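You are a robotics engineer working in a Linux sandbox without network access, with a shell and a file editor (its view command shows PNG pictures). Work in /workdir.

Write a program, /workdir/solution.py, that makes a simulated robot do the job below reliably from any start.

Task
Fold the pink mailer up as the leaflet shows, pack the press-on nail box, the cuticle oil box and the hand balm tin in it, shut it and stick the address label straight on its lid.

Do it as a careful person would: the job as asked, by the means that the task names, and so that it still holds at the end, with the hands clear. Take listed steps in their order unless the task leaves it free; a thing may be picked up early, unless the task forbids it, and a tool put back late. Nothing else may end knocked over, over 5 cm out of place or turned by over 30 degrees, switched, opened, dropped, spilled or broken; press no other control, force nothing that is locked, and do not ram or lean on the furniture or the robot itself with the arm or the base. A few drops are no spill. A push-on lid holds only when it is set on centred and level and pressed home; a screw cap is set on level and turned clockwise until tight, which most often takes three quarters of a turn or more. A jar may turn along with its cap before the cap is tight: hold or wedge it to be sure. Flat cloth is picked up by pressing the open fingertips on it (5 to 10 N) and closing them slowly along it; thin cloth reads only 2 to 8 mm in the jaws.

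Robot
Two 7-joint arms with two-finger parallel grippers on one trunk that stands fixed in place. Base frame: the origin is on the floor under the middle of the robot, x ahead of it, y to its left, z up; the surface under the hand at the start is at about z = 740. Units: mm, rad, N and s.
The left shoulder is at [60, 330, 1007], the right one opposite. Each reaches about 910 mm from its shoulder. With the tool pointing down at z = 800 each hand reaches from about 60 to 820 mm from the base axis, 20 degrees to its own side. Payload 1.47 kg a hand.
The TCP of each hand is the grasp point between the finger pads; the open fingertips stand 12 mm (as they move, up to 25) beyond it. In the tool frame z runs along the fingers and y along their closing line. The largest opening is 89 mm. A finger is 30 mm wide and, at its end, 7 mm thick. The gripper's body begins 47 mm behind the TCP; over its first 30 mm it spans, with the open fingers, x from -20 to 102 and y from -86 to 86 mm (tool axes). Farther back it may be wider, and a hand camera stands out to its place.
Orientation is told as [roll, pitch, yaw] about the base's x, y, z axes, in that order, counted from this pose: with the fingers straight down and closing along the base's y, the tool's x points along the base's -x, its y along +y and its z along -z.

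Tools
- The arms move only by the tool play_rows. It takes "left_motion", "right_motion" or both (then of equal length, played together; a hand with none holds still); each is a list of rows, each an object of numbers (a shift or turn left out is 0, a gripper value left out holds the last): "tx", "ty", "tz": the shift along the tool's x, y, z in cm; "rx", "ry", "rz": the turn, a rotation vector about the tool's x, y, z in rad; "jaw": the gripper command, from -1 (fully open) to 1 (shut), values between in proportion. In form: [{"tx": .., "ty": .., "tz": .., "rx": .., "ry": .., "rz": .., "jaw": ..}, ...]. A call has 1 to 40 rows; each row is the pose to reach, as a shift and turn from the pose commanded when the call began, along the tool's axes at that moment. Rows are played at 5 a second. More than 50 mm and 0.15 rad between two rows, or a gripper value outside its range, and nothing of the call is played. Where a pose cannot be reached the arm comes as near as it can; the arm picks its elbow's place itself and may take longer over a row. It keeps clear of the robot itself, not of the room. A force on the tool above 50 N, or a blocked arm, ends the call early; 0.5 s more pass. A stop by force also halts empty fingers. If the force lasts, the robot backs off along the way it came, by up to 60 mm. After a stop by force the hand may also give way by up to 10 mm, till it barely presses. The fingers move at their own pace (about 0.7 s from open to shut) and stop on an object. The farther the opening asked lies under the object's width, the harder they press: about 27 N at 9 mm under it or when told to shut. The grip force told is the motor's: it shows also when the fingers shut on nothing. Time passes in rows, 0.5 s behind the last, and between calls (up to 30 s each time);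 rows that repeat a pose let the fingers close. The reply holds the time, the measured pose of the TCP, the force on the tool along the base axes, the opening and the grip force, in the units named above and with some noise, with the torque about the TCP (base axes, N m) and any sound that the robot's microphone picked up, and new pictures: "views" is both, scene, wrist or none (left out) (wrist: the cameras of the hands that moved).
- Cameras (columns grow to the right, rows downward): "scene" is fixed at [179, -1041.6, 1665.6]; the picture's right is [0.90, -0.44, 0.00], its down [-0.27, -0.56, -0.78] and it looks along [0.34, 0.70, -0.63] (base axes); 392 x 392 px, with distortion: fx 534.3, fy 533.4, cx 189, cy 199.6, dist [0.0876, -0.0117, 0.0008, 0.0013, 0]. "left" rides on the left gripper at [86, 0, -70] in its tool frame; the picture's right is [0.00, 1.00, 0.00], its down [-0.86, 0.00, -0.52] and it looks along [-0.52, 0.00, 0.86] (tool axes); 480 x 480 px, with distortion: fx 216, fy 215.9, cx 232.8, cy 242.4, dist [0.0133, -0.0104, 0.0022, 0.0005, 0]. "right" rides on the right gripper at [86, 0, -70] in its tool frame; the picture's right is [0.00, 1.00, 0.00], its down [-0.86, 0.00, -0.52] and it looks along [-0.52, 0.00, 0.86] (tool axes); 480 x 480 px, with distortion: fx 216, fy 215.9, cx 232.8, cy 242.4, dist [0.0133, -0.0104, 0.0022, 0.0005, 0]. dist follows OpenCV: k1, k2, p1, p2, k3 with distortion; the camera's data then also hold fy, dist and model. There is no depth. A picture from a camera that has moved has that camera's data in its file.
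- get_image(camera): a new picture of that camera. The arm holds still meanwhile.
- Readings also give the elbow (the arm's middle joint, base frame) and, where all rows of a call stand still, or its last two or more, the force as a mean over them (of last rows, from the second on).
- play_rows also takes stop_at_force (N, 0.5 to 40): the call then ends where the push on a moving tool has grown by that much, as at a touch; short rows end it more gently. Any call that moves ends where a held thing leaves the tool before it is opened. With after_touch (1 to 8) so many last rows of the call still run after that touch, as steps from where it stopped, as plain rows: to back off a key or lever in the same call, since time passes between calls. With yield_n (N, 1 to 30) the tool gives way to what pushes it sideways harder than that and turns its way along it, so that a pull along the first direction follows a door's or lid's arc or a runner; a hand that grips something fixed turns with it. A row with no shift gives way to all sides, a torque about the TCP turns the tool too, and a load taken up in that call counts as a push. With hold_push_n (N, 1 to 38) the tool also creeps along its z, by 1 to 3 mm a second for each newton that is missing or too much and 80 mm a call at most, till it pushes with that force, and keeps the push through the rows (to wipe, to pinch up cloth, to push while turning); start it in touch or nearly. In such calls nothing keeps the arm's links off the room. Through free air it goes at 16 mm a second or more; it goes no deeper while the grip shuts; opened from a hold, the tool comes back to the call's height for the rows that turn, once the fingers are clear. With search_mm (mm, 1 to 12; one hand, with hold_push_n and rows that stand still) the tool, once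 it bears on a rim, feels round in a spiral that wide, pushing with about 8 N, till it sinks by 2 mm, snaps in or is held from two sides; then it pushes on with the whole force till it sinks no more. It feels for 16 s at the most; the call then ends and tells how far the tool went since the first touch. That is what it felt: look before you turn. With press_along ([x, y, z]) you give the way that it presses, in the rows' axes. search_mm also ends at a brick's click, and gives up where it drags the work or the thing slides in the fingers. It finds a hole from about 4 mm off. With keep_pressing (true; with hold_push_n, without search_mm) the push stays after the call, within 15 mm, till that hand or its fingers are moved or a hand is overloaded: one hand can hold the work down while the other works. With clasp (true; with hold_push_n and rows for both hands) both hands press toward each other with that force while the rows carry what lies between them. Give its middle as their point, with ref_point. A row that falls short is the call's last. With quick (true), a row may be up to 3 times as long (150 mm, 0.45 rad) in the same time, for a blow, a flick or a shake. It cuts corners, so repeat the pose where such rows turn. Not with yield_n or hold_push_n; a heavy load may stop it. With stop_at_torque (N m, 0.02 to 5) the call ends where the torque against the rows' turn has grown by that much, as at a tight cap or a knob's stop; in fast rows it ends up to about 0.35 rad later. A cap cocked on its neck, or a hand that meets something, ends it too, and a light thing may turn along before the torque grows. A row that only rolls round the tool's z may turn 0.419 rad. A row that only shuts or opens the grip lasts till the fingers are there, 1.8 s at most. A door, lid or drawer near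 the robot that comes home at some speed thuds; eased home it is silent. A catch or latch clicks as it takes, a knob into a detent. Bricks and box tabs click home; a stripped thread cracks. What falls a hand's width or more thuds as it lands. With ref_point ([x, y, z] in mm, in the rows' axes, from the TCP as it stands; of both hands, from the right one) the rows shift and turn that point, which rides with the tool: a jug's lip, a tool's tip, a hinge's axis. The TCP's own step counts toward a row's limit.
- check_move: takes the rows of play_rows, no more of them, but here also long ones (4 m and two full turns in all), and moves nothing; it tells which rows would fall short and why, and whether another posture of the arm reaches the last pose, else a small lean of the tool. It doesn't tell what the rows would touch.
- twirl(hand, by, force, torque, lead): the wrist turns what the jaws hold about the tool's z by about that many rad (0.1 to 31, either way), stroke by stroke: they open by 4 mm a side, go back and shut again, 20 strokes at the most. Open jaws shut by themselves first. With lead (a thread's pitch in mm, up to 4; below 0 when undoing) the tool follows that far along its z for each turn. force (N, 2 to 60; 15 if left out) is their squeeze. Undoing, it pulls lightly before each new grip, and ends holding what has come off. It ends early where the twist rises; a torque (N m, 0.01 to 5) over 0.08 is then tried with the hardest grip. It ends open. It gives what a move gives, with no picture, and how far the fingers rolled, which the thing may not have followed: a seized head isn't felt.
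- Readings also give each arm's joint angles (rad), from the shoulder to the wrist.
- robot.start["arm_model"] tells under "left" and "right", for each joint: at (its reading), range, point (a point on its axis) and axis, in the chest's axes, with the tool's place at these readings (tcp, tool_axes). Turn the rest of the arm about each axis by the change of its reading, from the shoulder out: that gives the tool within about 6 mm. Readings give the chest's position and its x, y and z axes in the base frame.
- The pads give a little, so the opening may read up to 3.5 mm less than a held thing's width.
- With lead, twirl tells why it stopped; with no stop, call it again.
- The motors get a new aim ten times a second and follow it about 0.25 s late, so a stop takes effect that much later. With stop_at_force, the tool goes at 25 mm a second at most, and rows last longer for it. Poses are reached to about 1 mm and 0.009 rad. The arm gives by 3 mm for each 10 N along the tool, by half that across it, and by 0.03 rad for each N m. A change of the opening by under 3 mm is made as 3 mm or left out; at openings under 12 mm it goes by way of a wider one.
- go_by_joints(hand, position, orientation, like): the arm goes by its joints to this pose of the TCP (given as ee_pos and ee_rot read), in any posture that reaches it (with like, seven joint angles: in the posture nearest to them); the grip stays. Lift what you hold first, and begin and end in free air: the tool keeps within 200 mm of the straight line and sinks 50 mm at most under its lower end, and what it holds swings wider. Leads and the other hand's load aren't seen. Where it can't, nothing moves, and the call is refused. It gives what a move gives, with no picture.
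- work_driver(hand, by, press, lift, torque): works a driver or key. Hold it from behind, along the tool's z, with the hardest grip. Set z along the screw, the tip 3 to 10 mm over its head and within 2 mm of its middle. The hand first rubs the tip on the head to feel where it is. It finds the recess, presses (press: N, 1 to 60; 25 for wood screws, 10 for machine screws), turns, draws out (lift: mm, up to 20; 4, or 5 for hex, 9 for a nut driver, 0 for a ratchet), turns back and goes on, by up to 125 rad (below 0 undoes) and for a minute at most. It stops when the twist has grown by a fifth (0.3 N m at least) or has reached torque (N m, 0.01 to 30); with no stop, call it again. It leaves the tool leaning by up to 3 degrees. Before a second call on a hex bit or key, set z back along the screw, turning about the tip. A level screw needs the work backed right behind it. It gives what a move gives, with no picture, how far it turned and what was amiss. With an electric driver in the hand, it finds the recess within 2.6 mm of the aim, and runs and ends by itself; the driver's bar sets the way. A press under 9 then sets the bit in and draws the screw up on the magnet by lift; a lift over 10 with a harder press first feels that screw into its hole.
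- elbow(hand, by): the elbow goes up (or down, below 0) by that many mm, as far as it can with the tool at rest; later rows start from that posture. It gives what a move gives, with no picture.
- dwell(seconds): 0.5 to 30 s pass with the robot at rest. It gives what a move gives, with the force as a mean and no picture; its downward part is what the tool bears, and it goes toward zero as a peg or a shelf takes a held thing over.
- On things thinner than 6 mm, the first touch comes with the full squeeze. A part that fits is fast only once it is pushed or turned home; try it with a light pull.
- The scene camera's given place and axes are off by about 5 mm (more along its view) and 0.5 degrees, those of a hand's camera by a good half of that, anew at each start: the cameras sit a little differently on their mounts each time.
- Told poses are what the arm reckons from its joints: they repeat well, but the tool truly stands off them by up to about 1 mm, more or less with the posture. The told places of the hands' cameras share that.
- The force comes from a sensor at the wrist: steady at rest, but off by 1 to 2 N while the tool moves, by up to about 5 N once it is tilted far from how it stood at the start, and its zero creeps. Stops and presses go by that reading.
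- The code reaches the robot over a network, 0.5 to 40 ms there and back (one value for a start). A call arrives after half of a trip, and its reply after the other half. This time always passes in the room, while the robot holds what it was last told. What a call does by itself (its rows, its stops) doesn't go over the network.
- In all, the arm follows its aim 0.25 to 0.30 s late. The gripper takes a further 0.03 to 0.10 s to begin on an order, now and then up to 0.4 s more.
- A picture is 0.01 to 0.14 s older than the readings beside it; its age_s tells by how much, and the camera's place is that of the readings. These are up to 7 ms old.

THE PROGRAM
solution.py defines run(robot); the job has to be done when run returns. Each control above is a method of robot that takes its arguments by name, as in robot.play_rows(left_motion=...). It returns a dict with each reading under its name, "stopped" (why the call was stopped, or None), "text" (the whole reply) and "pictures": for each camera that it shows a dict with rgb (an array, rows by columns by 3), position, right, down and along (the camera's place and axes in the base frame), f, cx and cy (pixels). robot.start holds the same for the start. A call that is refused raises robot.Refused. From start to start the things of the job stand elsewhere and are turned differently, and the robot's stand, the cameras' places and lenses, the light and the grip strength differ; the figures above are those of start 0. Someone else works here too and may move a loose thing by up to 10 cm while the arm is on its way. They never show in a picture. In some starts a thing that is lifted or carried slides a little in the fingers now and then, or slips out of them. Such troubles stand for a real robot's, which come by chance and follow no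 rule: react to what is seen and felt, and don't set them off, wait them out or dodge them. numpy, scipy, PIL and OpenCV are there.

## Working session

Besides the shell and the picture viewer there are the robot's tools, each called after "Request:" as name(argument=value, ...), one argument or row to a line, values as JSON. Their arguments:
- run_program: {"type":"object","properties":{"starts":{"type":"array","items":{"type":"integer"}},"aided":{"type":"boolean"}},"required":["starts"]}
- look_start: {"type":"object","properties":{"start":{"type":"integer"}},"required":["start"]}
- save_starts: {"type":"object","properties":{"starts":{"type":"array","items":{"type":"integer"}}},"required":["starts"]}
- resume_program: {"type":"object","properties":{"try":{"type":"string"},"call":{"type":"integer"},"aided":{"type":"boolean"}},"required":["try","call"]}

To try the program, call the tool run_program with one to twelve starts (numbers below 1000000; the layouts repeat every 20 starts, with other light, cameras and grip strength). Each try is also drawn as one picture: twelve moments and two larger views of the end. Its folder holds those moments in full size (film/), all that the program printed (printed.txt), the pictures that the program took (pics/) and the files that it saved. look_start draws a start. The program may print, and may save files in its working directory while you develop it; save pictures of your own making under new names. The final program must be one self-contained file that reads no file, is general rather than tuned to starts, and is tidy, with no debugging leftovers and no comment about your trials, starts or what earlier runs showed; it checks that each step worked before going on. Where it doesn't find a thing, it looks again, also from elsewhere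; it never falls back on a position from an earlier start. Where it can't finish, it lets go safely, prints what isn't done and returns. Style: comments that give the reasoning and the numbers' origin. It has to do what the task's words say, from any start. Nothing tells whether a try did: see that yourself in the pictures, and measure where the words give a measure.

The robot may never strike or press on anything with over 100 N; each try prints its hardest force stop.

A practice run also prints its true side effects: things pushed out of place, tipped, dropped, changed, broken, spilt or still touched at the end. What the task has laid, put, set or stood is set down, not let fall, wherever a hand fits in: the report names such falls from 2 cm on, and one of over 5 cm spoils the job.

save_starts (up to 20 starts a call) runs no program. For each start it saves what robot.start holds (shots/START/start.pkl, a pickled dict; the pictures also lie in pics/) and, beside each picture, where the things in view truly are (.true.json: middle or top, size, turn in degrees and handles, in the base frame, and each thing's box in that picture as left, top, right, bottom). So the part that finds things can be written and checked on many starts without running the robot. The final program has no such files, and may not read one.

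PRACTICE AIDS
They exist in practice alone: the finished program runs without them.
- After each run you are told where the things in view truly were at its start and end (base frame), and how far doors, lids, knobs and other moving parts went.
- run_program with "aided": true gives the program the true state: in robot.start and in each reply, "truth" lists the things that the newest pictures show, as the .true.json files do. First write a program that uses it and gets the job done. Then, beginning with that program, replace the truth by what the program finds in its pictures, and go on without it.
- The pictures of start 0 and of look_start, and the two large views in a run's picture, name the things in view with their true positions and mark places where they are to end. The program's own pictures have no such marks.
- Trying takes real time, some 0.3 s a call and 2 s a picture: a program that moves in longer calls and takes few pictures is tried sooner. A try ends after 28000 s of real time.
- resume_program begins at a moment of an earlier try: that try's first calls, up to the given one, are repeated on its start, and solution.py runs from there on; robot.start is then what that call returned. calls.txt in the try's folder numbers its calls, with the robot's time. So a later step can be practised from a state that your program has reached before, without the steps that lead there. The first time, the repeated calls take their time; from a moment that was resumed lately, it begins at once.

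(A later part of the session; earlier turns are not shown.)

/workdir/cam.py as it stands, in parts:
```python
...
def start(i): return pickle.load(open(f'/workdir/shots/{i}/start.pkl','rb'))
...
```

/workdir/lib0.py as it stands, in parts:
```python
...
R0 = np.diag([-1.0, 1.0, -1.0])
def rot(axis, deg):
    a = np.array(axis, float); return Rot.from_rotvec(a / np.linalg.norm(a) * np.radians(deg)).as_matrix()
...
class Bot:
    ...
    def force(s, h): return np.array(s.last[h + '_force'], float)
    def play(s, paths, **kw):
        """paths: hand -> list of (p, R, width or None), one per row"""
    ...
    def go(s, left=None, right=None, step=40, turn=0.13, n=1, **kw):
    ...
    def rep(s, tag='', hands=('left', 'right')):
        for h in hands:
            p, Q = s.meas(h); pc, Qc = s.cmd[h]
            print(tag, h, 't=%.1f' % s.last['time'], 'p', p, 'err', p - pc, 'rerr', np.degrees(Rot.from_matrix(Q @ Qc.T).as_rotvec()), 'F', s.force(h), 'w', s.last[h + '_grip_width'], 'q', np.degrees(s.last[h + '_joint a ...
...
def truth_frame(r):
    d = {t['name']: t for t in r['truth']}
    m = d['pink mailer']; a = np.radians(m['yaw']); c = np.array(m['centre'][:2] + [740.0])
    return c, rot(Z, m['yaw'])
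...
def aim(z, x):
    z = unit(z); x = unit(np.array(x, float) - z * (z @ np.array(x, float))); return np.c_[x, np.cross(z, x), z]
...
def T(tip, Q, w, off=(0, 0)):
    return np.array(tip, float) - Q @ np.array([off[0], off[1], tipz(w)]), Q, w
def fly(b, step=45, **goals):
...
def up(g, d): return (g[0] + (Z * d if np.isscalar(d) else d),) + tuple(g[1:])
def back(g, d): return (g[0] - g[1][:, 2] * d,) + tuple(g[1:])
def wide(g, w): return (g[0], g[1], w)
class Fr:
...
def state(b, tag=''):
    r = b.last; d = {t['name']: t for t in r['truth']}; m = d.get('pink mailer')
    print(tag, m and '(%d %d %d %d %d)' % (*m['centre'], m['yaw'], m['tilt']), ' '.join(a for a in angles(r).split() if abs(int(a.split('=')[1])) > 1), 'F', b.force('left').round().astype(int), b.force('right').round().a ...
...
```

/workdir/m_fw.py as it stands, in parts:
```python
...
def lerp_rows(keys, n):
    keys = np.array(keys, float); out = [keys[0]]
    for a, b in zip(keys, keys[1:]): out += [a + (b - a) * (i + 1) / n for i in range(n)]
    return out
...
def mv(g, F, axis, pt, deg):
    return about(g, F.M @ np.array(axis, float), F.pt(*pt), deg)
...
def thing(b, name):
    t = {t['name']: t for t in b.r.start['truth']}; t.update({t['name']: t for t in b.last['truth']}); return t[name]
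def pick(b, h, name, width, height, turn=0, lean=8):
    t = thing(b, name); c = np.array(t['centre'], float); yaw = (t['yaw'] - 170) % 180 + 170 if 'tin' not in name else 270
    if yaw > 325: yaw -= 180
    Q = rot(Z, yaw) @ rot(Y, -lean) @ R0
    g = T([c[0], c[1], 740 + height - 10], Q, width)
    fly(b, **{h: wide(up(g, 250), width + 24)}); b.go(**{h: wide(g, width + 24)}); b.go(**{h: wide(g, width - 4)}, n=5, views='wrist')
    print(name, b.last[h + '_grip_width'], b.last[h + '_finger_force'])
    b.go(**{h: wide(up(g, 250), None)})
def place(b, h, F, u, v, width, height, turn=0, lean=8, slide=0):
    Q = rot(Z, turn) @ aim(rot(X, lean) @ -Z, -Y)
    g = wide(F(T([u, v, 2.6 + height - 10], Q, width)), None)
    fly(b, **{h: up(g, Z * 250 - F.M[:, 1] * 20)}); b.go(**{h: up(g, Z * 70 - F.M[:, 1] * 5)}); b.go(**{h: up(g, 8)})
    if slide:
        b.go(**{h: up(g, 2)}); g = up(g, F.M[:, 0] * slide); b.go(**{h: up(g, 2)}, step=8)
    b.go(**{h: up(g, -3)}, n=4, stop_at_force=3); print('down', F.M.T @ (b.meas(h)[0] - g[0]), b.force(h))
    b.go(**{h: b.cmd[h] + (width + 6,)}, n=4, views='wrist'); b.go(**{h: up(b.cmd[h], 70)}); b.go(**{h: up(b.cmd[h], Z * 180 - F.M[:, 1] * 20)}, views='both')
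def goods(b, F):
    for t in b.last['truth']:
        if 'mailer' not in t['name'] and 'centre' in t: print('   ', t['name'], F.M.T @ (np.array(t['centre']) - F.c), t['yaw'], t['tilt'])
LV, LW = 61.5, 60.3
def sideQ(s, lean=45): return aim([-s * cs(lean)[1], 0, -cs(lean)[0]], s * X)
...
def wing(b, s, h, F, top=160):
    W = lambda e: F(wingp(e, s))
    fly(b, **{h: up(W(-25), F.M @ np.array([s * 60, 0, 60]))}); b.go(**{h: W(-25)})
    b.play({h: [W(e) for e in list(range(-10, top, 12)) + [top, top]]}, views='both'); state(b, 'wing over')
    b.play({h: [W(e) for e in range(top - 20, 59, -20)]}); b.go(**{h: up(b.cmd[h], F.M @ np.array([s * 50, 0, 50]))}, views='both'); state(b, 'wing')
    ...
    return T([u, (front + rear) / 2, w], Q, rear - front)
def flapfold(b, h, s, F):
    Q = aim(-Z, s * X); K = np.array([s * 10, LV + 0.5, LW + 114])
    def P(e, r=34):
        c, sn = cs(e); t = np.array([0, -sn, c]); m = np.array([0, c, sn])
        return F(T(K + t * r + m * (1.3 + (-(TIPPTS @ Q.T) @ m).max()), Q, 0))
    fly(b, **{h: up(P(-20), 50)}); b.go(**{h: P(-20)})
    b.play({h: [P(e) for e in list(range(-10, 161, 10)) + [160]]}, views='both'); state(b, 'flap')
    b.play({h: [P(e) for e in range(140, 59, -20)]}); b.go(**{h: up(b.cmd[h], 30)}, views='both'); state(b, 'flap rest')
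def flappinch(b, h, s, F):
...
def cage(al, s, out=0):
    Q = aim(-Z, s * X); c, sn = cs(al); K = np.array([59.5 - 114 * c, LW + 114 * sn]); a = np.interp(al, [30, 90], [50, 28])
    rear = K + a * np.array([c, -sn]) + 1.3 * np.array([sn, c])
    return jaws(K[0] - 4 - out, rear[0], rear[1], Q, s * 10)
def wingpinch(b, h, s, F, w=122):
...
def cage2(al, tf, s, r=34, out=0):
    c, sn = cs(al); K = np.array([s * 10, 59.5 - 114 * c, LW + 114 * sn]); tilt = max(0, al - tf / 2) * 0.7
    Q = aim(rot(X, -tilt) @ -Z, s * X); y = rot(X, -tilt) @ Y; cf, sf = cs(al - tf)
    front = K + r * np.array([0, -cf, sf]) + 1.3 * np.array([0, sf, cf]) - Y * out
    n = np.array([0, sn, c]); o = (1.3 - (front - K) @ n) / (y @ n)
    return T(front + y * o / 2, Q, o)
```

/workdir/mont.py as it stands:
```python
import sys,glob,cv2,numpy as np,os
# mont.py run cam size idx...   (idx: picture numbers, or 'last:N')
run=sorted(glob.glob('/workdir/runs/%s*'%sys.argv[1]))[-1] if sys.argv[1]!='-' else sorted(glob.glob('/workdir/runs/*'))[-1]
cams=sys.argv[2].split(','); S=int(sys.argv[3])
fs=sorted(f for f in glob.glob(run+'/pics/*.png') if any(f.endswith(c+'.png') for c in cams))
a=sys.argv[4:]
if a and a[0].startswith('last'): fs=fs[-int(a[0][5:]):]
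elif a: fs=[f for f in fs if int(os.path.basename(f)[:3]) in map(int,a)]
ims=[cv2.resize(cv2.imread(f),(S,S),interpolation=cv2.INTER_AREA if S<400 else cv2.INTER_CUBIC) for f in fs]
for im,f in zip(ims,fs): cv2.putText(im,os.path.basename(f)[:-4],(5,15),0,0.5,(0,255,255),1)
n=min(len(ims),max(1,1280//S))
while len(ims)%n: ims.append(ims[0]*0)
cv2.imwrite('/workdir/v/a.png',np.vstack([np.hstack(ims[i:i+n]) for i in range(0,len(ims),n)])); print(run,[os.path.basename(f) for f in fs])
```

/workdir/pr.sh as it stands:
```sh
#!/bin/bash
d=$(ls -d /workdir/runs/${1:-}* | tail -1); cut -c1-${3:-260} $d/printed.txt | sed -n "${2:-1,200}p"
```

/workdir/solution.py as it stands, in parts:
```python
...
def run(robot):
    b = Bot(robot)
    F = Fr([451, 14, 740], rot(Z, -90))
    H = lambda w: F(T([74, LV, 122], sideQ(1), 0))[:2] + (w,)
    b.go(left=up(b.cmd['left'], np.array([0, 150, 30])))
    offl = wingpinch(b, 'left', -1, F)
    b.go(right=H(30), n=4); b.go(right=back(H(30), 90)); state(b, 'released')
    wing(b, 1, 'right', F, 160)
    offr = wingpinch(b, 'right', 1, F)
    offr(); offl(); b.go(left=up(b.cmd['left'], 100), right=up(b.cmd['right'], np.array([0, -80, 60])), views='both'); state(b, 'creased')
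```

```bash
cd /workdir; tail -1 runs/038_start0/calls.txt; cat > m_exp.py <<'EOF'
def run(robot):
    b = Bot(robot)
    F = Fr(*truth_frame(b.last))
    # nudge the goods inward
    Q = aim([0.1, 0.12, -1], -Y)
    g = F(T([-81, -25, 12], aim([-0.45, 0.05, -1], -Y), 0))
    C = lambda al, tf, r=30, out=0: F(cage2(al, tf, -1, r, out))
    g = C(90, 62, 34); g = wide(g, g[2] + 16)
    fly(b, left=up(g, 50)); b.go(left=g, views='both'); state(b, 'over')
    keys = [(90, 78, 32), (70, 88, 32), (50, 100, 30), (35, 110, 26), (24, 112, 22), (17, 106, 18)]
    for k0, k1 in zip(keys, keys[1:]):
        b.play({'left': [C(*k) for k in lerp_rows([k0, k1], 4)]}, views='both'); state(b, str(k1))
    b.play({'left': [F(cage(a, -1, 10)) for a in (14, 11, 8, 6)]}, views='both', stop_at_force=15); state(b, 'cage 6')
    b.play({'left': [F(cage(a, -1, 10)) for a in (4, 2, 1, 0, -1)]}, views='both', stop_at_force=15); state(b, 'cage 0')
    b.go(left=up(b.cmd['left'], 60), step=5, views='both'); state(b, 'free')
EOF
cat lib0.py m_fw.py m_exp.py > solution.py
```

```text
198 428.9 s play_rows
```

Request:
resume_program(
  try="038_start0",
  call=198,
  aided=true,
)

```text
start 0: the program ran to its end; ended at 450 s after 10 calls; force stops 0; side effects: none; picture: runs/039_start0/film.png
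truly, at the start (base frame, mm): pink mailer middle [543.0, -113.0, 741.0], turned -74.0 degrees; press-on nail box middle [511.0, 213.0, 748.0], turned -100.0 degrees; pink mailer inside top [546.0, -112.0, 743.0], turned -74.0 degrees; cuticle oil box middle [623.0, 210.0, 750.0], turned 48.0 degrees; hand balm tin middle [696.0, 126.0, 749.0], turned -86.0 degrees; address label middle [532.0, -436.0, 815.0], turned -99.0 degrees; pink mailer right outer wall middle [579.0, -236.0, 741.0], turned to -0.0 degrees (shut 90.0, open 0.0); pink mailer right front ear middle [493.0, -254.0, 741.0], turned to -0.0 degrees (shut 90.0, open 0.0); pink mailer right wall top middle [588.0, -267.0, 741.0], turned to 0.0 degrees (shut 90.0, open 0.0); pink mailer right inner wall middle [597.0, -298.0, 741.0], turned to 0.0 degrees (shut 90.0, open 0.0); pink mailer right back ear middle [660.0, -205.0, 741.0], turned to 0.0 degrees (shut 90.0, open 0.0); pink mailer front wall middle [458.0, -138.0, 741.0], turned to 0.0 degrees (shut 90.0, open 0.0); label feeder middle [583.0, -443.0, 777.0], turned -99.0 degrees; pink mailer back wall middle [628.0, -88.0, 741.0], turned to -0.0 degrees (shut 90.0, open 0.0); pink mailer left inner wall middle [488.0, 72.0, 741.0], turned to 0.0 degrees (shut 90.0, open 0.0); pink mailer left wall top middle [497.0, 41.0, 741.0], turned to 0.0 degrees (shut 90.0, open 0.0)
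truly, at the end (base frame, mm): pink mailer middle [445.0, 18.0, 741.0], turned -89.0 degrees; cuticle oil box middle [443.0, 18.0, 753.0], turned -179.0 degrees; address label middle [532.0, -436.0, 815.0], turned -99.0 degrees; pink mailer tuck flap middle [393.0, 17.0, 821.0], turned to 103.6 degrees (shut 90.0, open 0.0); pink mailer lid middle [450.0, 18.0, 824.0], turned to 64.9 degrees (shut 90.0, open 0.0); pink mailer left lid wing middle [439.0, 100.0, 805.0], turned to 103.3 degrees (shut 90.0, open 0.0); pink mailer front wall middle [386.0, 17.0, 771.0], turned to 89.5 degrees (shut 90.0, open 0.0); pink mailer left wall top middle [443.0, 113.0, 801.0], turned to 86.2 degrees (shut 90.0, open 0.0); pink mailer right lid wing middle [442.0, -65.0, 805.0], turned to 100.7 degrees (shut 90.0, open 0.0); pink mailer right wall top middle [446.0, -77.0, 801.0], turned to 81.1 degrees (shut 90.0, open 0.0); pink mailer left inner wall middle [443.0, 109.0, 772.0], turned to 93.1 degrees (shut 90.0, open 0.0); pink mailer back wall middle [503.0, 19.0, 771.0], turned to 91.3 degrees (shut 90.0, open 0.0); pink mailer left outer wall middle [443.0, 116.0, 771.0], turned to 89.5 degrees (shut 90.0, open 0.0); pink mailer right outer wall middle [447.0, -81.0, 771.0], turned to 89.6 degrees (shut 90.0, open 0.0); label feeder middle [583.0, -443.0, 777.0], turned -99.0 degrees
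truly, parts that move: pink mailer right outer wall turns from 90 (shut) to 0 (open) degrees: -0 at the start, -0 to 89.6 on the way, 89.6 at the end; pink mailer right front ear turns from 90 (shut) to 0 (open) degrees: -0 at the start, -0 to -0 on the way, -0 at the end; pink mailer right wall top turns from 90 (shut) to 0 (open) degrees: 0 at the start, 0 to 81.1 on the way, 81.1 at the end; pink mailer right inner wall turns from 90 (shut) to 0 (open) degrees: 0 at the start, 0 to 98.2 on the way, 98.2 at the end; pink mailer right back ear turns from 90 (shut) to 0 (open) degrees: 0 at the start, 0 to 0 on the way, 0 at the end; pink mailer front wall turns from 90 (shut) to 0 (open) degrees: 0 at the start, 0 to 89.5 on the way, 89.5 at the end; pink mailer back wall turns from 90 (shut) to 0 (open) degrees: -0 at the start, -0 to 91.3 on the way, 91.3 at the end; pink mailer left inner wall turns from 90 (shut) to 0 (open) degrees: 0 at the start, 0 to 93.1 on the way, 93.1 at the end
   ! left hand out of reach, approached as far as the arm can: row 8 (row 8: the arm is stretched; short by 6.0 mm and 0.035 rad)
over (453 18 741 -89 0) BW=90 LBE=90 LIW=93 LLW=104 LOW=90 LWT=86 RLW=101 RWT=81 TF=78 F [ 1  2 -1] [0 0 0] w 56.8 24.8
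(70, 88, 32) (445 18 741 -89 0) BW=91 FW=89 LIW=93 LLW=103 LOW=90 LWT=86 L=12 RLW=101 RWT=81 TF=100 F [1 1 2] [0 0 1] w 41.3 24.8
(50, 100, 30) (443 18 741 -89 0) BW=91 FW=89 LIW=93 LLW=103 LOW=90 LWT=86 L=32 RLW=101 RWT=81 TF=115 F [ 0 -1  4] [ 0 -1  0] w 41.3 24.8
(35, 110, 26) (448 17 741 -89 0) BW=91 FW=90 LFE=90 LIW=93 LLW=103 LOW=90 LWT=86 L=49 RLW=101 RWT=81 TF=116 F [-2 -1  7] [ 0 -1  0] w 47.2 24.8
(24, 112, 22) (450 17 741 -89 0) BW=91 FW=90 LFE=90 LIW=93 LLW=103 LOW=90 LWT=86 L=59 RLW=101 ROW=90 RWT=81 TF=116 F [-1 -1  7] [ 0 -1  0] w 59.5 24.8
(17, 106, 18) (451 18 741 -89 0) BW=91 FW=90 LFE=90 LIW=93 LLW=103 LOW=90 LWT=86 L=64 RLW=101 ROW=90 RWT=81 TF=116 F [1 0 5] [ 0 -1  0] w 67.5 24.8
cage 6 (447 18 741 -89 0) BW=91 FW=90 LFE=90 LIW=93 LLW=103 LOW=90 LWT=86 L=80 RLW=101 ROW=90 RWT=81 TF=98 F [0 1 4] [ 0 -1  0] w 63.2 24.8
cage 0 (447 18 741 -89 0) BW=91 FW=90 LFE=90 LIW=93 LLW=104 LOW=90 LWT=86 L=80 RLW=101 ROW=90 RWT=81 TF=98 F [ 4  1 10] [ 0 -1  0] w 64.8 24.8
free (445 18 741 -89 0) BW=91 FW=90 LFE=90 LIW=93 LLW=103 LOW=90 LWT=86 L=65 RLW=101 ROW=90 RWT=81 TF=104 F [0 0 0] [ 0 -1  0] w 64.0 24.8
```

```bash
cd /workdir; cat > m_exp.py <<'EOF'
def run(robot):
    b = Bot(robot)
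    F = Fr(*truth_frame(b.last))
    b.go(left=up(b.cmd['left'], 120), right=up(b.cmd['right'], 120)); fly(b, right=(np.array([450, -300, 1000.]), R0, 0), left=(np.array([520, 200, 1020.]), R0, 89), views='both')
    T0 = {t['name']: t for t in b.last['truth']}; b.r.start['truth'] = list(T0.values())
    pick(b, 'left', 'press-on nail box', 52, 17); place(b, 'left', F, -34, 2, 52, 17)
    pick(b, 'left', 'cuticle oil box', 26, 20); place(b, 'left', F, 25, 5, 26, 20, slide=-21)
    pick(b, 'left', 'hand balm tin', 50, 18); place(b, 'left', F, 46, 0, 50, 18, turn=55); state(b); goods(b, F)
    H = lambda w: F(T([74, LV, 112], sideQ(1), 0))[:2] + (w,)
    fly(b, right=back(H(40), 90), left=(np.array([480, 50, 1020.]), rot(Z, 270) @ R0, 0)); b.go(right=H(40)); b.go(right=H(0), n=5, views='both'); state(b, 'hold')
    flapfold(b, 'left', -1, F, 130)
    b.go(left=up(b.cmd['left'], np.array([30, 150, 30])))
    wing(b, -1, 'left', F, 150)
    offl = wingpinch(b, 'left', -1, F)
    b.go(right=H(30), n=4); b.go(right=back(H(30), 90)); state(b, 'released')
    wing(b, 1, 'right', F, 176)
    offl(); b.go(left=up(b.cmd['left'], 100), right=up(b.cmd['right'], np.array([0, -80, 60])), views='both'); state(b, 'creased')
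    F = Fr(*truth_frame(b.last))
    C = lambda al, tf, r=30, out=0: F(cage2(al, tf, -1, r, out))
    g = C(86, 52, 30); g = wide(g, g[2] + 16)
    fly(b, left=up(g, 50)); b.go(left=g, views='both'); state(b, 'over')
    keys = [(86, 62, 30), (70, 75, 32), (50, 90, 30), (35, 104, 26), (24, 108, 22), (17, 104, 18)]
    for k0, k1 in zip(keys, keys[1:]):
        b.play({'left': [C(*k) for k in lerp_rows([k0, k1], 4)]}, views='both'); state(b, str(k1))
    b.play({'left': [F(cage(a, -1, 10)) for a in (14, 11, 8, 6)]}, views='both', stop_at_force=15); state(b, 'cage 6')
    b.play({'left': [F(cage(a, -1, 10)) for a in (4, 2, 1, 0, -1, -2, -3)]}, views='both', stop_at_force=15); state(b, 'cage 0')
    b.go(left=up(b.cmd['left'], 60), step=5, views='both'); state(b, 'free')
EOF
sed -i 's/def flapfold(b, h, s, F):/def flapfold(b, h, s, F, top=160):/; s/list(range(-10, 161, 10)) + \[160\]\]}, views=.both.); state(b, .flap.)/list(range(-10, top + 1, 10)) + [top]]}, views="both"); state(b, "flap")/; s/for e in range(140, 59, -20)\]}); b.go(\*\*{h: up(b.cmd\[h\], 30)}/for e in range(top - 20, 39, -20)]}); b.go(**{h: up(b.cmd[h], 30)}/' m_fw.py; grep -A8 "def flapfold" m_fw.py | cut -c1-170
cat lib0.py m_fw.py m_exp.py > solution.py
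```

```text
def flapfold(b, h, s, F, top=160):
    Q = aim(-Z, s * X); K = np.array([s * 10, LV + 0.5, LW + 114])
    def P(e, r=34):
        c, sn = cs(e); t = np.array([0, -sn, c]); m = np.array([0, c, sn])
        return F(T(K + t * r + m * (1.3 + (-(TIPPTS @ Q.T) @ m).max()), Q, 0))
    fly(b, **{h: up(P(-20), 50)}); b.go(**{h: P(-20)})
    b.play({h: [P(e) for e in list(range(-10, top + 1, 10)) + [top]]}, views="both"); state(b, "flap")
    b.play({h: [P(e) for e in range(top - 20, 39, -20)]}); b.go(**{h: up(b.cmd[h], 30)}, views='both'); state(b, 'flap rest')
def flappinch(b, h, s, F):
```

Request:
resume_program(
  try="033_start0",
  call=126,
  aided=true,
)

```text
start 0: the program ran to its end; ended at 430 s after 75 calls; force stops 0; side effects: nail mailer flap is still touched; picture: runs/040_start0/film.png
truly, at the start (base frame, mm): pink mailer middle [543.0, -113.0, 741.0], turned -74.0 degrees; press-on nail box middle [511.0, 213.0, 748.0], turned -100.0 degrees; pink mailer inside top [546.0, -112.0, 743.0], turned -74.0 degrees; cuticle oil box middle [623.0, 210.0, 750.0], turned 48.0 degrees; hand balm tin middle [696.0, 126.0, 749.0], turned -86.0 degrees; address label middle [532.0, -436.0, 815.0], turned -99.0 degrees; pink mailer right outer wall middle [579.0, -236.0, 741.0], turned to -0.0 degrees (shut 90.0, open 0.0); pink mailer right front ear middle [493.0, -254.0, 741.0], turned to -0.0 degrees (shut 90.0, open 0.0); pink mailer right wall top middle [588.0, -267.0, 741.0], turned to 0.0 degrees (shut 90.0, open 0.0); pink mailer right inner wall middle [597.0, -298.0, 741.0], turned to 0.0 degrees (shut 90.0, open 0.0); pink mailer right back ear middle [660.0, -205.0, 741.0], turned to 0.0 degrees (shut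 90.0, open 0.0); pink mailer front wall middle [458.0, -138.0, 741.0], turned to 0.0 degrees (shut 90.0, open 0.0); label feeder middle [583.0, -443.0, 777.0], turned -99.0 degrees; pink mailer back wall middle [628.0, -88.0, 741.0], turned to -0.0 degrees (shut 90.0, open 0.0); pink mailer left inner wall middle [488.0, 72.0, 741.0], turned to 0.0 degrees (shut 90.0, open 0.0); pink mailer left wall top middle [497.0, 41.0, 741.0], turned to 0.0 degrees (shut 90.0, open 0.0)
truly, at the end (base frame, mm): pink mailer middle [457.0, 11.0, 742.0], turned -86.0 degrees; cuticle oil box middle [461.0, 8.0, 753.0], turned -177.0 degrees; address label middle [532.0, -436.0, 815.0], turned -99.0 degrees; pink mailer tuck flap middle [397.0, 8.0, 860.0], turned to 54.5 degrees (shut 90.0, open 0.0); pink mailer lid middle [468.0, 12.0, 834.0], turned to 52.6 degrees (shut 90.0, open 0.0); pink mailer left lid wing middle [449.0, 93.0, 818.0], turned to 103.0 degrees (shut 90.0, open 0.0); pink mailer front wall middle [398.0, 8.0, 771.0], turned to 90.0 degrees (shut 90.0, open 0.0); pink mailer right lid wing middle [460.0, -76.0, 817.0], turned to 87.8 degrees (shut 90.0, open 0.0); pink mailer left wall top middle [451.0, 107.0, 801.0], turned to 86.2 degrees (shut 90.0, open 0.0); pink mailer right wall top middle [462.0, -83.0, 800.0], turned to 94.9 degrees (shut 90.0, open 0.0); pink mailer left inner wall middle [451.0, 103.0, 772.0], turned to 93.1 degrees (shut 90.0, open 0.0); pink mailer back wall middle [515.0, 15.0, 771.0], turned to 91.3 degrees (shut 90.0, open 0.0); pink mailer left outer wall middle [450.0, 110.0, 771.0], turned to 89.5 degrees (shut 90.0, open 0.0); pink mailer right outer wall middle [463.0, -87.0, 771.0], turned to 89.6 degrees (shut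 90.0, open 0.0); label feeder middle [583.0, -443.0, 777.0], turned -99.0 degrees
truly, parts that move: pink mailer right outer wall turns from 90 (shut) to 0 (open) degrees: -0 at the start, -0 to 89.6 on the way, 89.6 at the end; pink mailer right front ear turns from 90 (shut) to 0 (open) degrees: -0 at the start, -0 to 89.5 on the way, 89.5 at the end; pink mailer right wall top turns from 90 (shut) to 0 (open) degrees: 0 at the start, 0 to 95 on the way, 94.9 at the end; pink mailer right inner wall turns from 90 (shut) to 0 (open) degrees: 0 at the start, 0 to 98.2 on the way, 98.2 at the end; pink mailer right back ear turns from 90 (shut) to 0 (open) degrees: 0 at the start, 0 to 0 on the way, 0 at the end; pink mailer front wall turns from 90 (shut) to 0 (open) degrees: 0 at the start, 0 to 90 on the way, 90 at the end; pink mailer back wall turns from 90 (shut) to 0 (open) degrees: -0 at the start, -0 to 91.3 on the way, 91.3 at the end; pink mailer left inner wall turns from 90 (shut) to 0 (open) degrees: 0 at the start, 0 to 93.1 on the way, 93.1 at the end
 LWT=86 RIW=98 ROW=90 RWT=81 F [0 0 0] [0 0 0] w 0.0 2.9
flap (451 14 742 -89 0) BW=90 LWT=86 RFE=90 RIW=98 ROW=90 RWT=81 TF=124 F [0 0 6] [-1  1  0] w 0.0 3.2
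flap rest (453 14 742 -90 0) BW=90 FW=89 LWT=86 RIW=98 ROW=90 RWT=81 TF=63 F [0 0 0] [ 0 -1  0] w 0.0 3.2
wing over (455 14 742 -90 0) LBE=90 LIW=93 LLW=147 LWT=86 RIW=98 ROW=90 RWT=81 TF=63 F [-1  2 -1] [ 1 -2  0] w 0.0 3.2
wing (454 15 742 -90 0) BW=90 LLW=75 LWT=86 RFE=90 RIW=98 ROW=90 RWT=81 TF=63 F [0 0 0] [ 1 -1  1] w 0.0 2.9
pinch1 (455 14 742 -90 0) LBE=90 LIW=93 LLW=158 LWT=86 RIW=98 ROW=90 RWT=81 TF=63 F [-1  1  0] [ 2 -2  0] w 17.6 3.2
pinch2 (454 13 742 -90 0) LBE=90 LIW=93 LLW=172 LWT=86 RIW=98 ROW=90 RWT=81 TF=63 F [-1  2 -1] [ 1 -3  0] w 7.7 2.9
released (454 12 742 -89 0) BW=90 LBE=90 LFE=90 LIW=93 LLW=172 LOW=90 LWT=86 TF=63 F [ 0  0 -1] [0 0 0] w 7.7 30.1
wing over (458 9 742 -86 0) LBE=90 LIW=93 LLW=172 LWT=86 RIW=98 RLW=158 ROW=90 RWT=81 TF=63 F [1 1 0] [-1 -2  0] w 7.7 0.0
wing (457 8 741 -86 0) BW=90 LFE=90 LIW=93 LLW=172 LOW=90 LWT=86 RLW=81 RWT=81 TF=63 F [0 0 0] [0 0 0] w 7.7 0.0
creased (458 10 741 -86 0) LIW=93 LLW=103 LOW=90 LWT=86 RIW=98 RLW=81 ROW=90 RWT=81 TF=63 F [0 0 0] [0 0 0] w 25.3 0.0
   ! left hand out of reach, approached as far as the arm can: row 8 (row 8: the arm is stretched; short by 5.0 mm and 0.035 rad)
over (458 10 741 -86 0) BW=90 LBE=90 LIW=93 LLW=103 LOW=90 LWT=86 RLW=81 RWT=81 TF=63 F [ 0  2 -1] [0 0 1] w 49.9 0.0
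(70, 75, 32) (455 10 742 -86 0) BW=91 FW=89 LIW=93 LLW=103 LOW=90 LWT=86 L=15 RLW=81 RWT=81 TF=81 F [1 1 2] [0 0 0] w 41.9 0.0
(50, 90, 30) (454 10 741 -86 0) BW=91 FW=89 LIW=93 LLW=103 LOW=90 LWT=86 L=32 RLW=83 RWT=92 TF=100 F [3 0 8] [ 0 -1  0] w 42.9 0.0
(35, 104, 26) (456 11 742 -86 0) BW=91 FW=89 LFE=90 LIW=93 LLW=103 LOW=90 LWT=86 L=50 RLW=88 RWT=95 TF=107 F [-2  0  5] [0 0 0] w 48.0 0.0
(24, 108, 22) (467 12 742 -86 0) BW=91 FW=89 LFE=90 LIW=93 LLW=103 LOW=90 LWT=86 L=65 RLW=88 RWT=95 TF=85 F [-3  0  5] [0 0 0] w 56.3 0.0
(17, 104, 18) (470 12 742 -86 0) BW=91 FW=89 LFE=90 LIW=93 LLW=103 LOW=90 LWT=86 L=74 RLW=88 RWT=95 TF=67 F [0 0 2] [0 0 0] w 63.7 0.0
cage 6 (458 11 742 -87 0) BW=91 FW=89 LFE=90 LIW=93 LLW=103 LOW=90 LWT=86 L=81 RLW=88 RWT=95 TF=63 F [1 0 3] [ 0 -1  0] w 63.2 0.0
cage 0 (458 11 741 -87 0) BW=91 FW=90 LFE=90 LIW=93 LLW=103 LOW=90 LWT=86 L=86 RLW=88 RWT=95 TF=52 F [2 2 9] [0 0 0] w 64.3 0.0
free (457 11 742 -86 0) BW=91 FW=90 LFE=90 LIW=93 LLW=103 LOW=90 LWT=86 L=53 RLW=88 RWT=95 TF=54 F [0 0 0] [0 0 0] w 62.7 0.0
```

```bash
cd /workdir; ./pr.sh 040 1,16 150; grep -n "^t=" runs/040_start0/log.txt | sed -n 36,42p | cut -c1-60; sed -n 163,168p runs/040_start0/calls.txt; python3 - <<'EOF'
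s=open('/workdir/m_exp.py').read()
i=s.index("    F = Fr(*truth_frame"); j=s.index("    H = lambda")
s=s[:i]+"    F = Fr([451, 14, 740], rot(Z, -90))\n"+s[j:]
s=s.replace("flapfold(b, 'left', -1, F, 130)","flapfold(b, 'left', -1, F, 160)").replace("g = C(86, 52, 30)","g = C(86, 66, 30)").replace("[(86, 62, 30), (70, 75, 32), (50, 90, 30), (35, 104, 26), (24, 108, 22), (17, 104, 18)]","[(86, 72, 30), (70, 80, 32), (50, 90, 30), (35, 102, 28), (24, 106, 24), (17, 102, 19)]").replace("wing(b, 1, 'right', F, 176)","wing(b, 1, 'right', F, 190)")
open('/workdir/m_exp.py','w').write(s)
EOF
cat lib0.py m_fw.py m_exp.py > solution.py
```

```text
press-on nail box 51.2 7.2
down [-0.5  1.6  0.3] [-0.4  0.2  0.6]
cuticle oil box 25.6 8.7
down [-0.3 -0.4  0.2] [-0.5  0.   1.7]
hand balm tin 49.6 15.7
down [ 1.5  0.2 10.5] [-0.9  0.   2.1]
 (452 14 741 -90 0) BW=89 FW=89 LWT=86 RIW=98 ROW=90 RWT=81 F [0 0 0] [0 0 0] w 55.7 0.0
    press-on nail box [-47.   6.  11.] 0.0 0
    cuticle oil box [ 4.  5. 13.] 180.0 0
    hand balm tin [47.  3. 12.] 58.0 0
    address label [449.  81.  75.] -99.0 0
hold (453 14 742 -90 0) BW=89 FW=89 LWT=86 RIW=98 ROW=90 RWT=81 F [0 0 0] [0 0 0] w 0.0 2.9
flap (451 14 742 -89 0) BW=90 LWT=86 RFE=90 RIW=98 ROW=90 RWT=81 TF=124 F [0 0 6] [-1  1  0] w 0.0 3.2
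flap rest (453 14 742 -90 0) BW=90 FW=89 LWT=86 RIW=98 ROW=90 RWT=81 TF=63 F [0 0 0] [ 0 -1  0] w 0.0 3.2
wing over (455 14 742 -90 0) LBE=90 LIW=93 LLW=147 LWT=86 RIW=98 ROW=90 RWT=81 TF=63 F [-1  2 -1] [ 1 -2  0] w 0.0 3.2
wing (454 15 742 -90 0) BW=90 LLW=75 LWT=86 RFE=90 RIW=98 ROW=90 RWT=81 TF=63 F [0 0 0] [ 1 -1  1] w 0.0 2.9
106:t=356.6 ['left'] rows=2 ["left joints allow a turn about
109:t=358.1 ['left'] rows=5 ["left joints allow a turn about
112:t=366.0 ['right', 'left'] rows=36 ["left joints allow a 
115:t=367.3 ['right'] rows=3 ["right joints allow a turn abo
118:t=369.2 ['right'] rows=5 ["right joints allow a turn abo
121:t=370.9 ['left'] rows=2 ["left joints allow a turn about
124:t=371.9 ['left'] rows=2 ["left joints allow a turn about
163 358.1 s play_rows
164 366.0 s play_rows
165 367.3 s play_rows
166 369.2 s play_rows
167 370.9 s play_rows
168 371.9 s play_rows
```

Request:
resume_program(
  try="040_start0",
  call=163,
  aided=true,
)

```text
start 0: the program ran to its end; ended at 433 s after 38 calls; force stops 0; side effects: none; picture: runs/041_start0/film.png
truly, at the start (base frame, mm): pink mailer middle [543.0, -113.0, 741.0], turned -74.0 degrees; press-on nail box middle [511.0, 213.0, 748.0], turned -100.0 degrees; pink mailer inside top [546.0, -112.0, 743.0], turned -74.0 degrees; cuticle oil box middle [623.0, 210.0, 750.0], turned 48.0 degrees; hand balm tin middle [696.0, 126.0, 749.0], turned -86.0 degrees; address label middle [532.0, -436.0, 815.0], turned -99.0 degrees; pink mailer right outer wall middle [579.0, -236.0, 741.0], turned to -0.0 degrees (shut 90.0, open 0.0); pink mailer right front ear middle [493.0, -254.0, 741.0], turned to -0.0 degrees (shut 90.0, open 0.0); pink mailer right wall top middle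 [588.0, -267.0, 741.0], turned to 0.0 degrees (shut 90.0, open 0.0); pink mailer right inner wall middle [597.0, -298.0, 741.0], turned to 0.0 degrees (shut 90.0, open 0.0); pink mailer right back ear middle [660.0, -205.0, 741.0], turned to 0.0 degrees (shut 90.0, open 0.0); pink mailer front wall middle [458.0, -138.0, 741.0], turned to 0.0 degrees (shut 90.0, open 0.0); label feeder middle [583.0, -443.0, 777.0], turned -99.0 degrees; pink mailer back wall middle [628.0, -88.0, 741.0], turned to -0.0 degrees (shut 90.0, open 0.0); pink mailer left inner wall middle [488.0, 72.0, 741.0], turned to 0.0 degrees (shut 90.0, open 0.0); pink mailer left wall top middle [497.0, 41.0, 741.0], turned to 0.0 degrees (shut 90.0, open 0.0)
truly, at the end (base frame, mm): pink mailer middle [455.0, 6.0, 741.0], turned -86.0 degrees; address label middle [532.0, -436.0, 815.0], turned -99.0 degrees; pink mailer lid middle [455.0, 6.0, 800.0], turned to 89.1 degrees (shut 90.0, open 0.0); pink mailer tuck flap middle [398.0, 2.0, 774.0], turned to 90.5 degrees (shut 90.0, open 0.0); pink mailer front wall middle [395.0, 2.0, 771.0], turned to 89.1 degrees (shut 90.0, open 0.0); pink mailer left wall top middle [448.0, 101.0, 801.0], turned to 86.2 degrees (shut 90.0, open 0.0); pink mailer left lid wing middle [448.0, 88.0, 779.0], turned to 103.1 degrees (shut 90.0, open 0.0); pink mailer right wall top middle [461.0, -89.0, 801.0], turned to 81.0 degrees (shut 90.0, open 0.0); pink mailer left inner wall middle [448.0, 97.0, 772.0], turned to 93.1 degrees (shut 90.0, open 0.0); pink mailer back wall middle [513.0, 10.0, 771.0], turned to 91.3 degrees (shut 90.0, open 0.0); pink mailer left outer wall middle [448.0, 104.0, 771.0], turned to 89.5 degrees (shut 90.0, open 0.0);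 pink mailer right lid wing middle [460.0, -81.0, 778.0], turned to 88.9 degrees (shut 90.0, open 0.0); pink mailer right inner wall middle [461.0, -85.0, 773.0], turned to 98.2 degrees (shut 90.0, open 0.0); pink mailer right outer wall middle [461.0, -92.0, 771.0], turned to 89.6 degrees (shut 90.0, open 0.0); label feeder middle [583.0, -443.0, 777.0], turned -99.0 degrees
truly, parts that move: pink mailer right outer wall turns from 90 (shut) to 0 (open) degrees: -0 at the start, -0 to 89.6 on the way, 89.6 at the end; pink mailer right front ear turns from 90 (shut) to 0 (open) degrees: -0 at the start, -0 to 89.5 on the way, 89.5 at the end; pink mailer right wall top turns from 90 (shut) to 0 (open) degrees: 0 at the start, 0 to 81 on the way, 81 at the end; pink mailer right inner wall turns from 90 (shut) to 0 (open) degrees: 0 at the start, 0 to 98.2 on the way, 98.2 at the end; pink mailer right back ear turns from 90 (shut) to 0 (open) degrees: 0 at the start, 0 to 89.5 on the way, 89.5 at the end; pink mailer front wall turns from 90 (shut) to 0 (open) degrees: 0 at the start, 0 to 89.5 on the way, 89.1 at the end; pink mailer back wall turns from 90 (shut) to 0 (open) degrees: -0 at the start, -0 to 91.3 on the way, 91.3 at the end; pink mailer left inner wall turns from 90 (shut) to 0 (open) degrees: 0 at the start, 0 to 93.1 on the way, 93.1 at the end
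hold (452 15 742 -90 0) BW=89 FW=89 LWT=86 RIW=98 ROW=90 RWT=81 F [0 0 0] [ 0 -1  1] w 0.0 2.9
flap (453 15 742 -90 1) BW=90 LWT=86 RFE=90 RIW=98 ROW=90 RWT=81 TF=151 F [-4  1  6] [3 0 0] w 0.0 3.2
flap rest (453 15 742 -90 0) BW=90 FW=89 LWT=86 RIW=98 ROW=90 RWT=81 TF=78 F [0 0 0] [ 0 -1  0] w 0.0 2.9
wing over (454 15 742 -90 0) LBE=90 LIW=93 LLW=148 LWT=86 RIW=98 ROW=90 RWT=81 TF=78 F [-1  2 -1] [ 2 -2  0] w 0.0 3.2
wing (453 15 742 -90 0) BW=90 LLW=75 LWT=86 RFE=90 RIW=98 ROW=90 RWT=81 TF=78 F [ 0  0 -1] [1 0 1] w 0.0 2.9
pinch1 (454 15 742 -90 0) LBE=90 LIW=93 LLW=158 LWT=86 RIW=98 ROW=90 RWT=81 TF=78 F [-1  1  0] [ 2 -2  0] w 17.3 3.2
pinch2 (453 14 742 -90 0) LBE=90 LIW=93 LLW=172 LWT=86 RIW=98 ROW=90 RWT=81 TF=78 F [-1  1 -1] [ 1 -2  0] w 7.7 2.9
released (454 13 742 -89 0) BW=90 LBE=90 LFE=90 LIW=93 LLW=172 LOW=90 LWT=86 TF=78 F [0 0 0] [0 0 0] w 7.7 30.1
wing over (460 8 742 -84 0) LBE=90 LIW=93 LLW=172 LWT=86 RIW=98 RLW=164 ROW=90 RWT=81 TF=78 F [1 2 0] [-1 -2  0] w 7.7 0.0
wing (459 8 741 -84 0) BW=90 LFE=90 LIW=93 LLW=172 LOW=90 LWT=86 RLW=85 RWT=81 TF=78 F [0 0 0] [0 0 1] w 7.7 0.0
creased (462 7 741 -86 0) LIW=93 LLW=103 LOW=90 LWT=86 RIW=98 RLW=85 ROW=90 RWT=81 TF=78 F [ 0  0 -1] [0 0 1] w 25.3 0.0
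over (462 7 741 -86 0) BW=90 LBE=90 LIW=93 LLW=103 LOW=90 LWT=86 RLW=85 RWT=81 TF=78 F [0 2 0] [0 0 0] w 53.1 0.0
(70, 80, 32) (456 7 741 -86 0) BW=91 FW=89 LIW=93 LLW=103 LOW=90 LWT=86 L=12 RLW=85 RWT=81 TF=90 F [1 1 1] [ 0 -1  0] w 44.0 0.0
(50, 90, 30) (453 7 741 -86 0) BW=91 FW=89 LIW=93 LLW=103 LOW=90 LWT=86 L=30 RLW=85 RWT=81 TF=106 F [1 0 3] [ 0 -1  0] w 44.0 0.0
(35, 102, 28) (455 7 741 -86 0) BW=91 FW=89 LFE=90 LIW=93 LLW=103 LWT=86 L=45 RLW=88 RWT=81 TF=116 F [-1  1  5] [ 0 -1  0] w 53.1 0.0
(24, 106, 24) (457 5 741 -86 0) BW=91 FW=90 LFE=90 LIW=93 LLW=103 LOW=90 LWT=86 L=55 RLW=88 RWT=81 TF=116 F [-3  1  9] [ 0 -1  0] w 64.8 0.0
(17, 102, 19) (457 5 741 -86 0) BW=91 FW=90 LFE=90 LIW=93 LLW=103 LOW=90 LWT=86 L=58 RLW=88 RWT=81 TF=116 F [-1  0  7] [ 1 -1  0] w 73.3 0.0
cage 6 (455 6 741 -86 0) BW=91 FW=90 LFE=90 LIW=93 LLW=103 LOW=90 LWT=86 L=79 RLW=89 RWT=81 TF=99 F [ 1 -1  4] [ 0 -1  0] w 63.2 0.0
cage 0 (455 6 741 -86 0) BW=91 FW=89 LFE=90 LIW=93 LLW=103 LOW=90 LWT=86 L=89 RLW=89 RWT=81 TF=90 F [0 0 6] [ 0 -1  0] w 63.2 0.0
free (455 6 741 -86 0) BW=91 FW=89 LFE=90 LIW=93 LLW=103 LOW=90 LWT=86 L=89 RLW=89 RWT=81 TF=90 F [0 0 0] [ 0 -1  0] w 62.7 0.0
```

```bash
cd /workdir
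tail -1 runs/041_start0/calls.txt; cat > m_exp.py <<'EOF'
def run(robot):
    b = Bot(robot)
    b.last = robot.dwell(seconds=20)
    b.go(left=up(b.cmd['left'], np.array([0, 0, 80])), views='both'); state(b)
    fly(b, right=(np.array([540, -420, 900.]), rot(Z, -9) @ R0, 89), views='both')
    for t in b.last['truth']:
        if 'label' in t['name']: print(t)
    Q = aim([0.5, 0.7, -0.4], -Z)
    fly(b, right=(np.array([500, -520, 900.]), aim([0, 0.75, -0.6], -Y), 89), views='both')
    print(b.last['text'])
EOF
cat lib0.py m_fw.py m_exp.py > solution.py
```

```text
201 432.6 s play_rows
```

Request:
resume_program(
  try="041_start0",
  call=201,
  aided=true,
)

```text
start 0: the program ran to its end; ended at 470 s after 4 calls; force stops 0; side effects: none; picture: runs/042_start0/film.png
truly, at the start (base frame, mm): pink mailer middle [543.0, -113.0, 741.0], turned -74.0 degrees; press-on nail box middle [511.0, 213.0, 748.0], turned -100.0 degrees; pink mailer inside top [546.0, -112.0, 743.0], turned -74.0 degrees; cuticle oil box middle [623.0, 210.0, 750.0], turned 48.0 degrees; hand balm tin middle [696.0, 126.0, 749.0], turned -86.0 degrees; address label middle [532.0, -436.0, 815.0], turned -99.0 degrees; pink mailer right outer wall middle [579.0, -236.0, 741.0], turned to -0.0 degrees (shut 90.0, open 0.0); pink mailer right front ear middle [493.0, -254.0, 741.0], turned to -0.0 degrees (shut 90.0, open 0.0); pink mailer right wall top middle [588.0, -267.0, 741.0], turned to 0.0 degrees (shut 90.0, open 0.0); pink mailer right inner wall middle [597.0, -298.0, 741.0], turned to 0.0 degrees (shut 90.0, open 0.0); pink mailer right back ear middle [660.0, -205.0, 741.0], turned to 0.0 degrees (shut 90.0, open 0.0); pink mailer front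 wall middle [458.0, -138.0, 741.0], turned to 0.0 degrees (shut 90.0, open 0.0); label feeder middle [583.0, -443.0, 777.0], turned -99.0 degrees; pink mailer back wall middle [628.0, -88.0, 741.0], turned to -0.0 degrees (shut 90.0, open 0.0); pink mailer left inner wall middle [488.0, 72.0, 741.0], turned to 0.0 degrees (shut 90.0, open 0.0); pink mailer left wall top middle [497.0, 41.0, 741.0], turned to 0.0 degrees (shut 90.0, open 0.0)
truly, at the end (base frame, mm): pink mailer middle [455.0, 6.0, 741.0], turned -86.0 degrees; address label middle [532.0, -436.0, 815.0], turned -99.0 degrees; pink mailer lid middle [455.0, 6.0, 800.0], turned to 89.1 degrees (shut 90.0, open 0.0); label feeder middle [583.0, -443.0, 777.0], turned -99.0 degrees; pink mailer left wall top middle [448.0, 101.0, 801.0], turned to 86.2 degrees (shut 90.0, open 0.0); pink mailer tuck flap middle [398.0, 2.0, 774.0], turned to 90.5 degrees (shut 90.0, open 0.0); pink mailer front wall middle [395.0, 2.0, 771.0], turned to 89.1 degrees (shut 90.0, open 0.0); pink mailer right wall top middle [461.0, -89.0, 801.0], turned to 81.0 degrees (shut 90.0, open 0.0); pink mailer left lid wing middle [448.0, 88.0, 779.0], turned to 103.1 degrees (shut 90.0, open 0.0); pink mailer left inner wall middle [448.0, 97.0, 772.0], turned to 93.1 degrees (shut 90.0, open 0.0); pink mailer back wall middle [513.0, 10.0, 771.0], turned to 91.3 degrees (shut 90.0, open 0.0); pink mailer right lid wing middle [460.0, -81.0, 778.0], turned to 88.9 degrees (shut 90.0, open 0.0); pink mailer left outer wall middle [448.0, 104.0, 771.0], turned to 89.5 degrees (shut 90.0, open 0.0); pink mailer right inner wall middle [461.0, -85.0, 773.0], turned to 98.2 degrees (shut 90.0, open 0.0); pink mailer right outer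 wall middle [461.0, -92.0, 771.0], turned to 89.6 degrees (shut 90.0, open 0.0)
truly, parts that move: pink mailer right outer wall turns from 90 (shut) to 0 (open) degrees: -0 at the start, -0 to 89.6 on the way, 89.6 at the end; pink mailer right front ear turns from 90 (shut) to 0 (open) degrees: -0 at the start, -0 to 89.5 on the way, 89.5 at the end; pink mailer right wall top turns from 90 (shut) to 0 (open) degrees: 0 at the start, 0 to 81 on the way, 81 at the end; pink mailer right inner wall turns from 90 (shut) to 0 (open) degrees: 0 at the start, 0 to 98.2 on the way, 98.2 at the end; pink mailer right back ear turns from 90 (shut) to 0 (open) degrees: 0 at the start, 0 to 0 on the way, 0 at the end; pink mailer front wall turns from 90 (shut) to 0 (open) degrees: 0 at the start, 0 to 89.5 on the way, 89.1 at the end; pink mailer back wall turns from 90 (shut) to 0 (open) degrees: -0 at the start, -0 to 91.3 on the way, 91.3 at the end; pink mailer left inner wall turns from 90 (shut) to 0 (open) degrees: 0 at the start, 0 to 93.1 on the way, 93.1 at the end
 (455 6 741 -86 0) BW=91 FW=89 LIW=93 LLW=103 LOW=90 LWT=86 L=89 RLW=89 RWT=81 TF=90 F [0 0 0] [ 0 -1  0] w 62.7 0.0
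{'name': 'address label', 'centre': [532.0, -436.0, 815.0], 'size': [96.0, 64.0, 0.0], 'yaw': -99.0, 'tilt': 0, 'foot_top_z': [815.0, 816.0]}
{'name': 'label feeder', 'centre': [583.0, -443.0, 777.0], 'size': [120.0, 118.0, 75.0], 'yaw': -99.0, 'tilt': 0, 'foot_top_z': [740.0, 815.0]}
time: 469.6
left_ee_pos: [425.8, 15.3, 959.1]
left_ee_rot: [0.005, -0.005, -1.503]
left_force: [-0.3, 0.4, -0.1]
left_ft_torque: [-0.06, -0.05, -0.01]
left_grip_width: 62.7
left_finger_force: 0.0
left_joint angles: [-0.22, 0.08, 0.953, 2.011, -0.073, 1.079, 2.405]
left_elbow: [122.1, 299.9, 1297.1]
right_ee_pos: [499.2, -519.8, 899.4]
right_ee_rot: [0.002, -0.903, 1.567]
right_force: [0.6, -0.8, 1.0]
right_ft_torque: [-0.03, 0.13, 0.06]
right_grip_width: 88.8
right_finger_force: 0.0
right_joint angles: [1.745, -0.738, -2.262, 1.662, 0.209, 1.475, 0.981]
right_elbow: [138.0, -542.1, 1200.9]
right joints allow a turn about the tool's z of: [2.269, -4.887]
chest position: [-0.2, 0.3, 1007.1]
chest axes: [[1.0, 0.0, 0.0001], [0.0, 1.0, -0.0001], [-0.0001, 0.0001, 1.0]]
```

```bash
cd /workdir; python3 mont.py - left,right 420 last:3 | cut -c1-300
```

```text
/workdir/runs/042_start0 ['252_left.png', '253_right.png', '254_right.png']
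```

View /workdir/v/a.png

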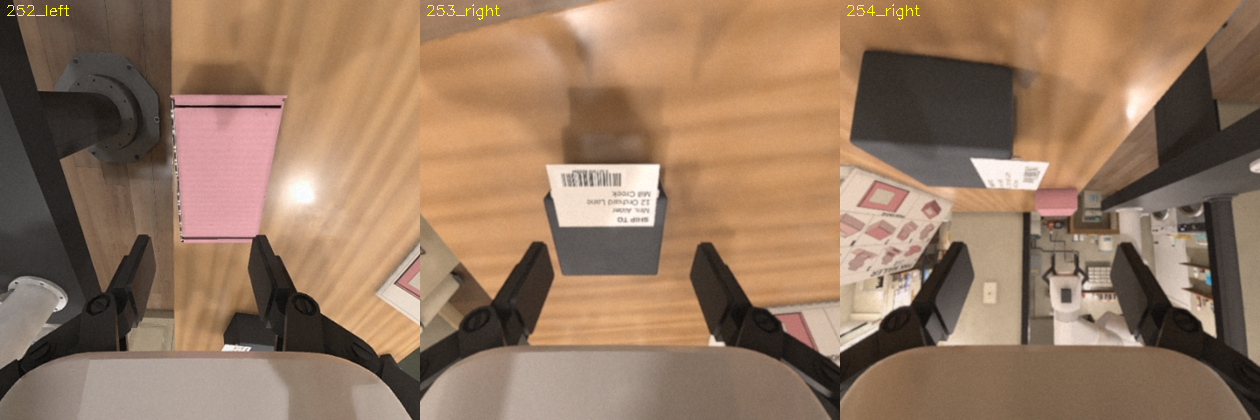

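```bash
cd /workdir; cat > m_exp.py <<'EOF'
def run(robot):
    b = Bot(robot)
    t = thing(b, 'address label'); L = Fr(t['centre'][:2] + [815.3], rot(Z, t['yaw']))
    Q = aim(-X, -Y)
    G = lambda w, du=0: L(T([48 - 18 + du, -8 - 18, 0], Q, 0))[:2] + (w,)
    fly(b, right=up(G(20, 50), 60), left=(np.array([440, -230, 900.]), aim([0.35, -0.75, -0.55], -Z + X * 0), 89), views='both')
    b.go(right=G(20, 50)); b.go(right=G(20), views='both'); b.rep('at', ['right'])
    b.go(right=G(0), n=5, views='both'); print(b.last['right_grip_width'])
    g = G(0)
    for k, (a, dz) in enumerate(((10, 0), (20, 4), (25, 15), (25, 40), (0, 50))):
        b.go(right=up(mv(g, L, -X, (0, 32, 0), a), dz), step=5, left=b.cmd['left'], views='both')
        t = thing(b, 'address label'); print(a, dz, t['centre'], t['yaw'], t['tilt'], t['size'], t['foot_top_z'], b.force('right'))
EOF
cat lib0.py m_fw.py m_exp.py > solution.py
```

```text
(no output)
```

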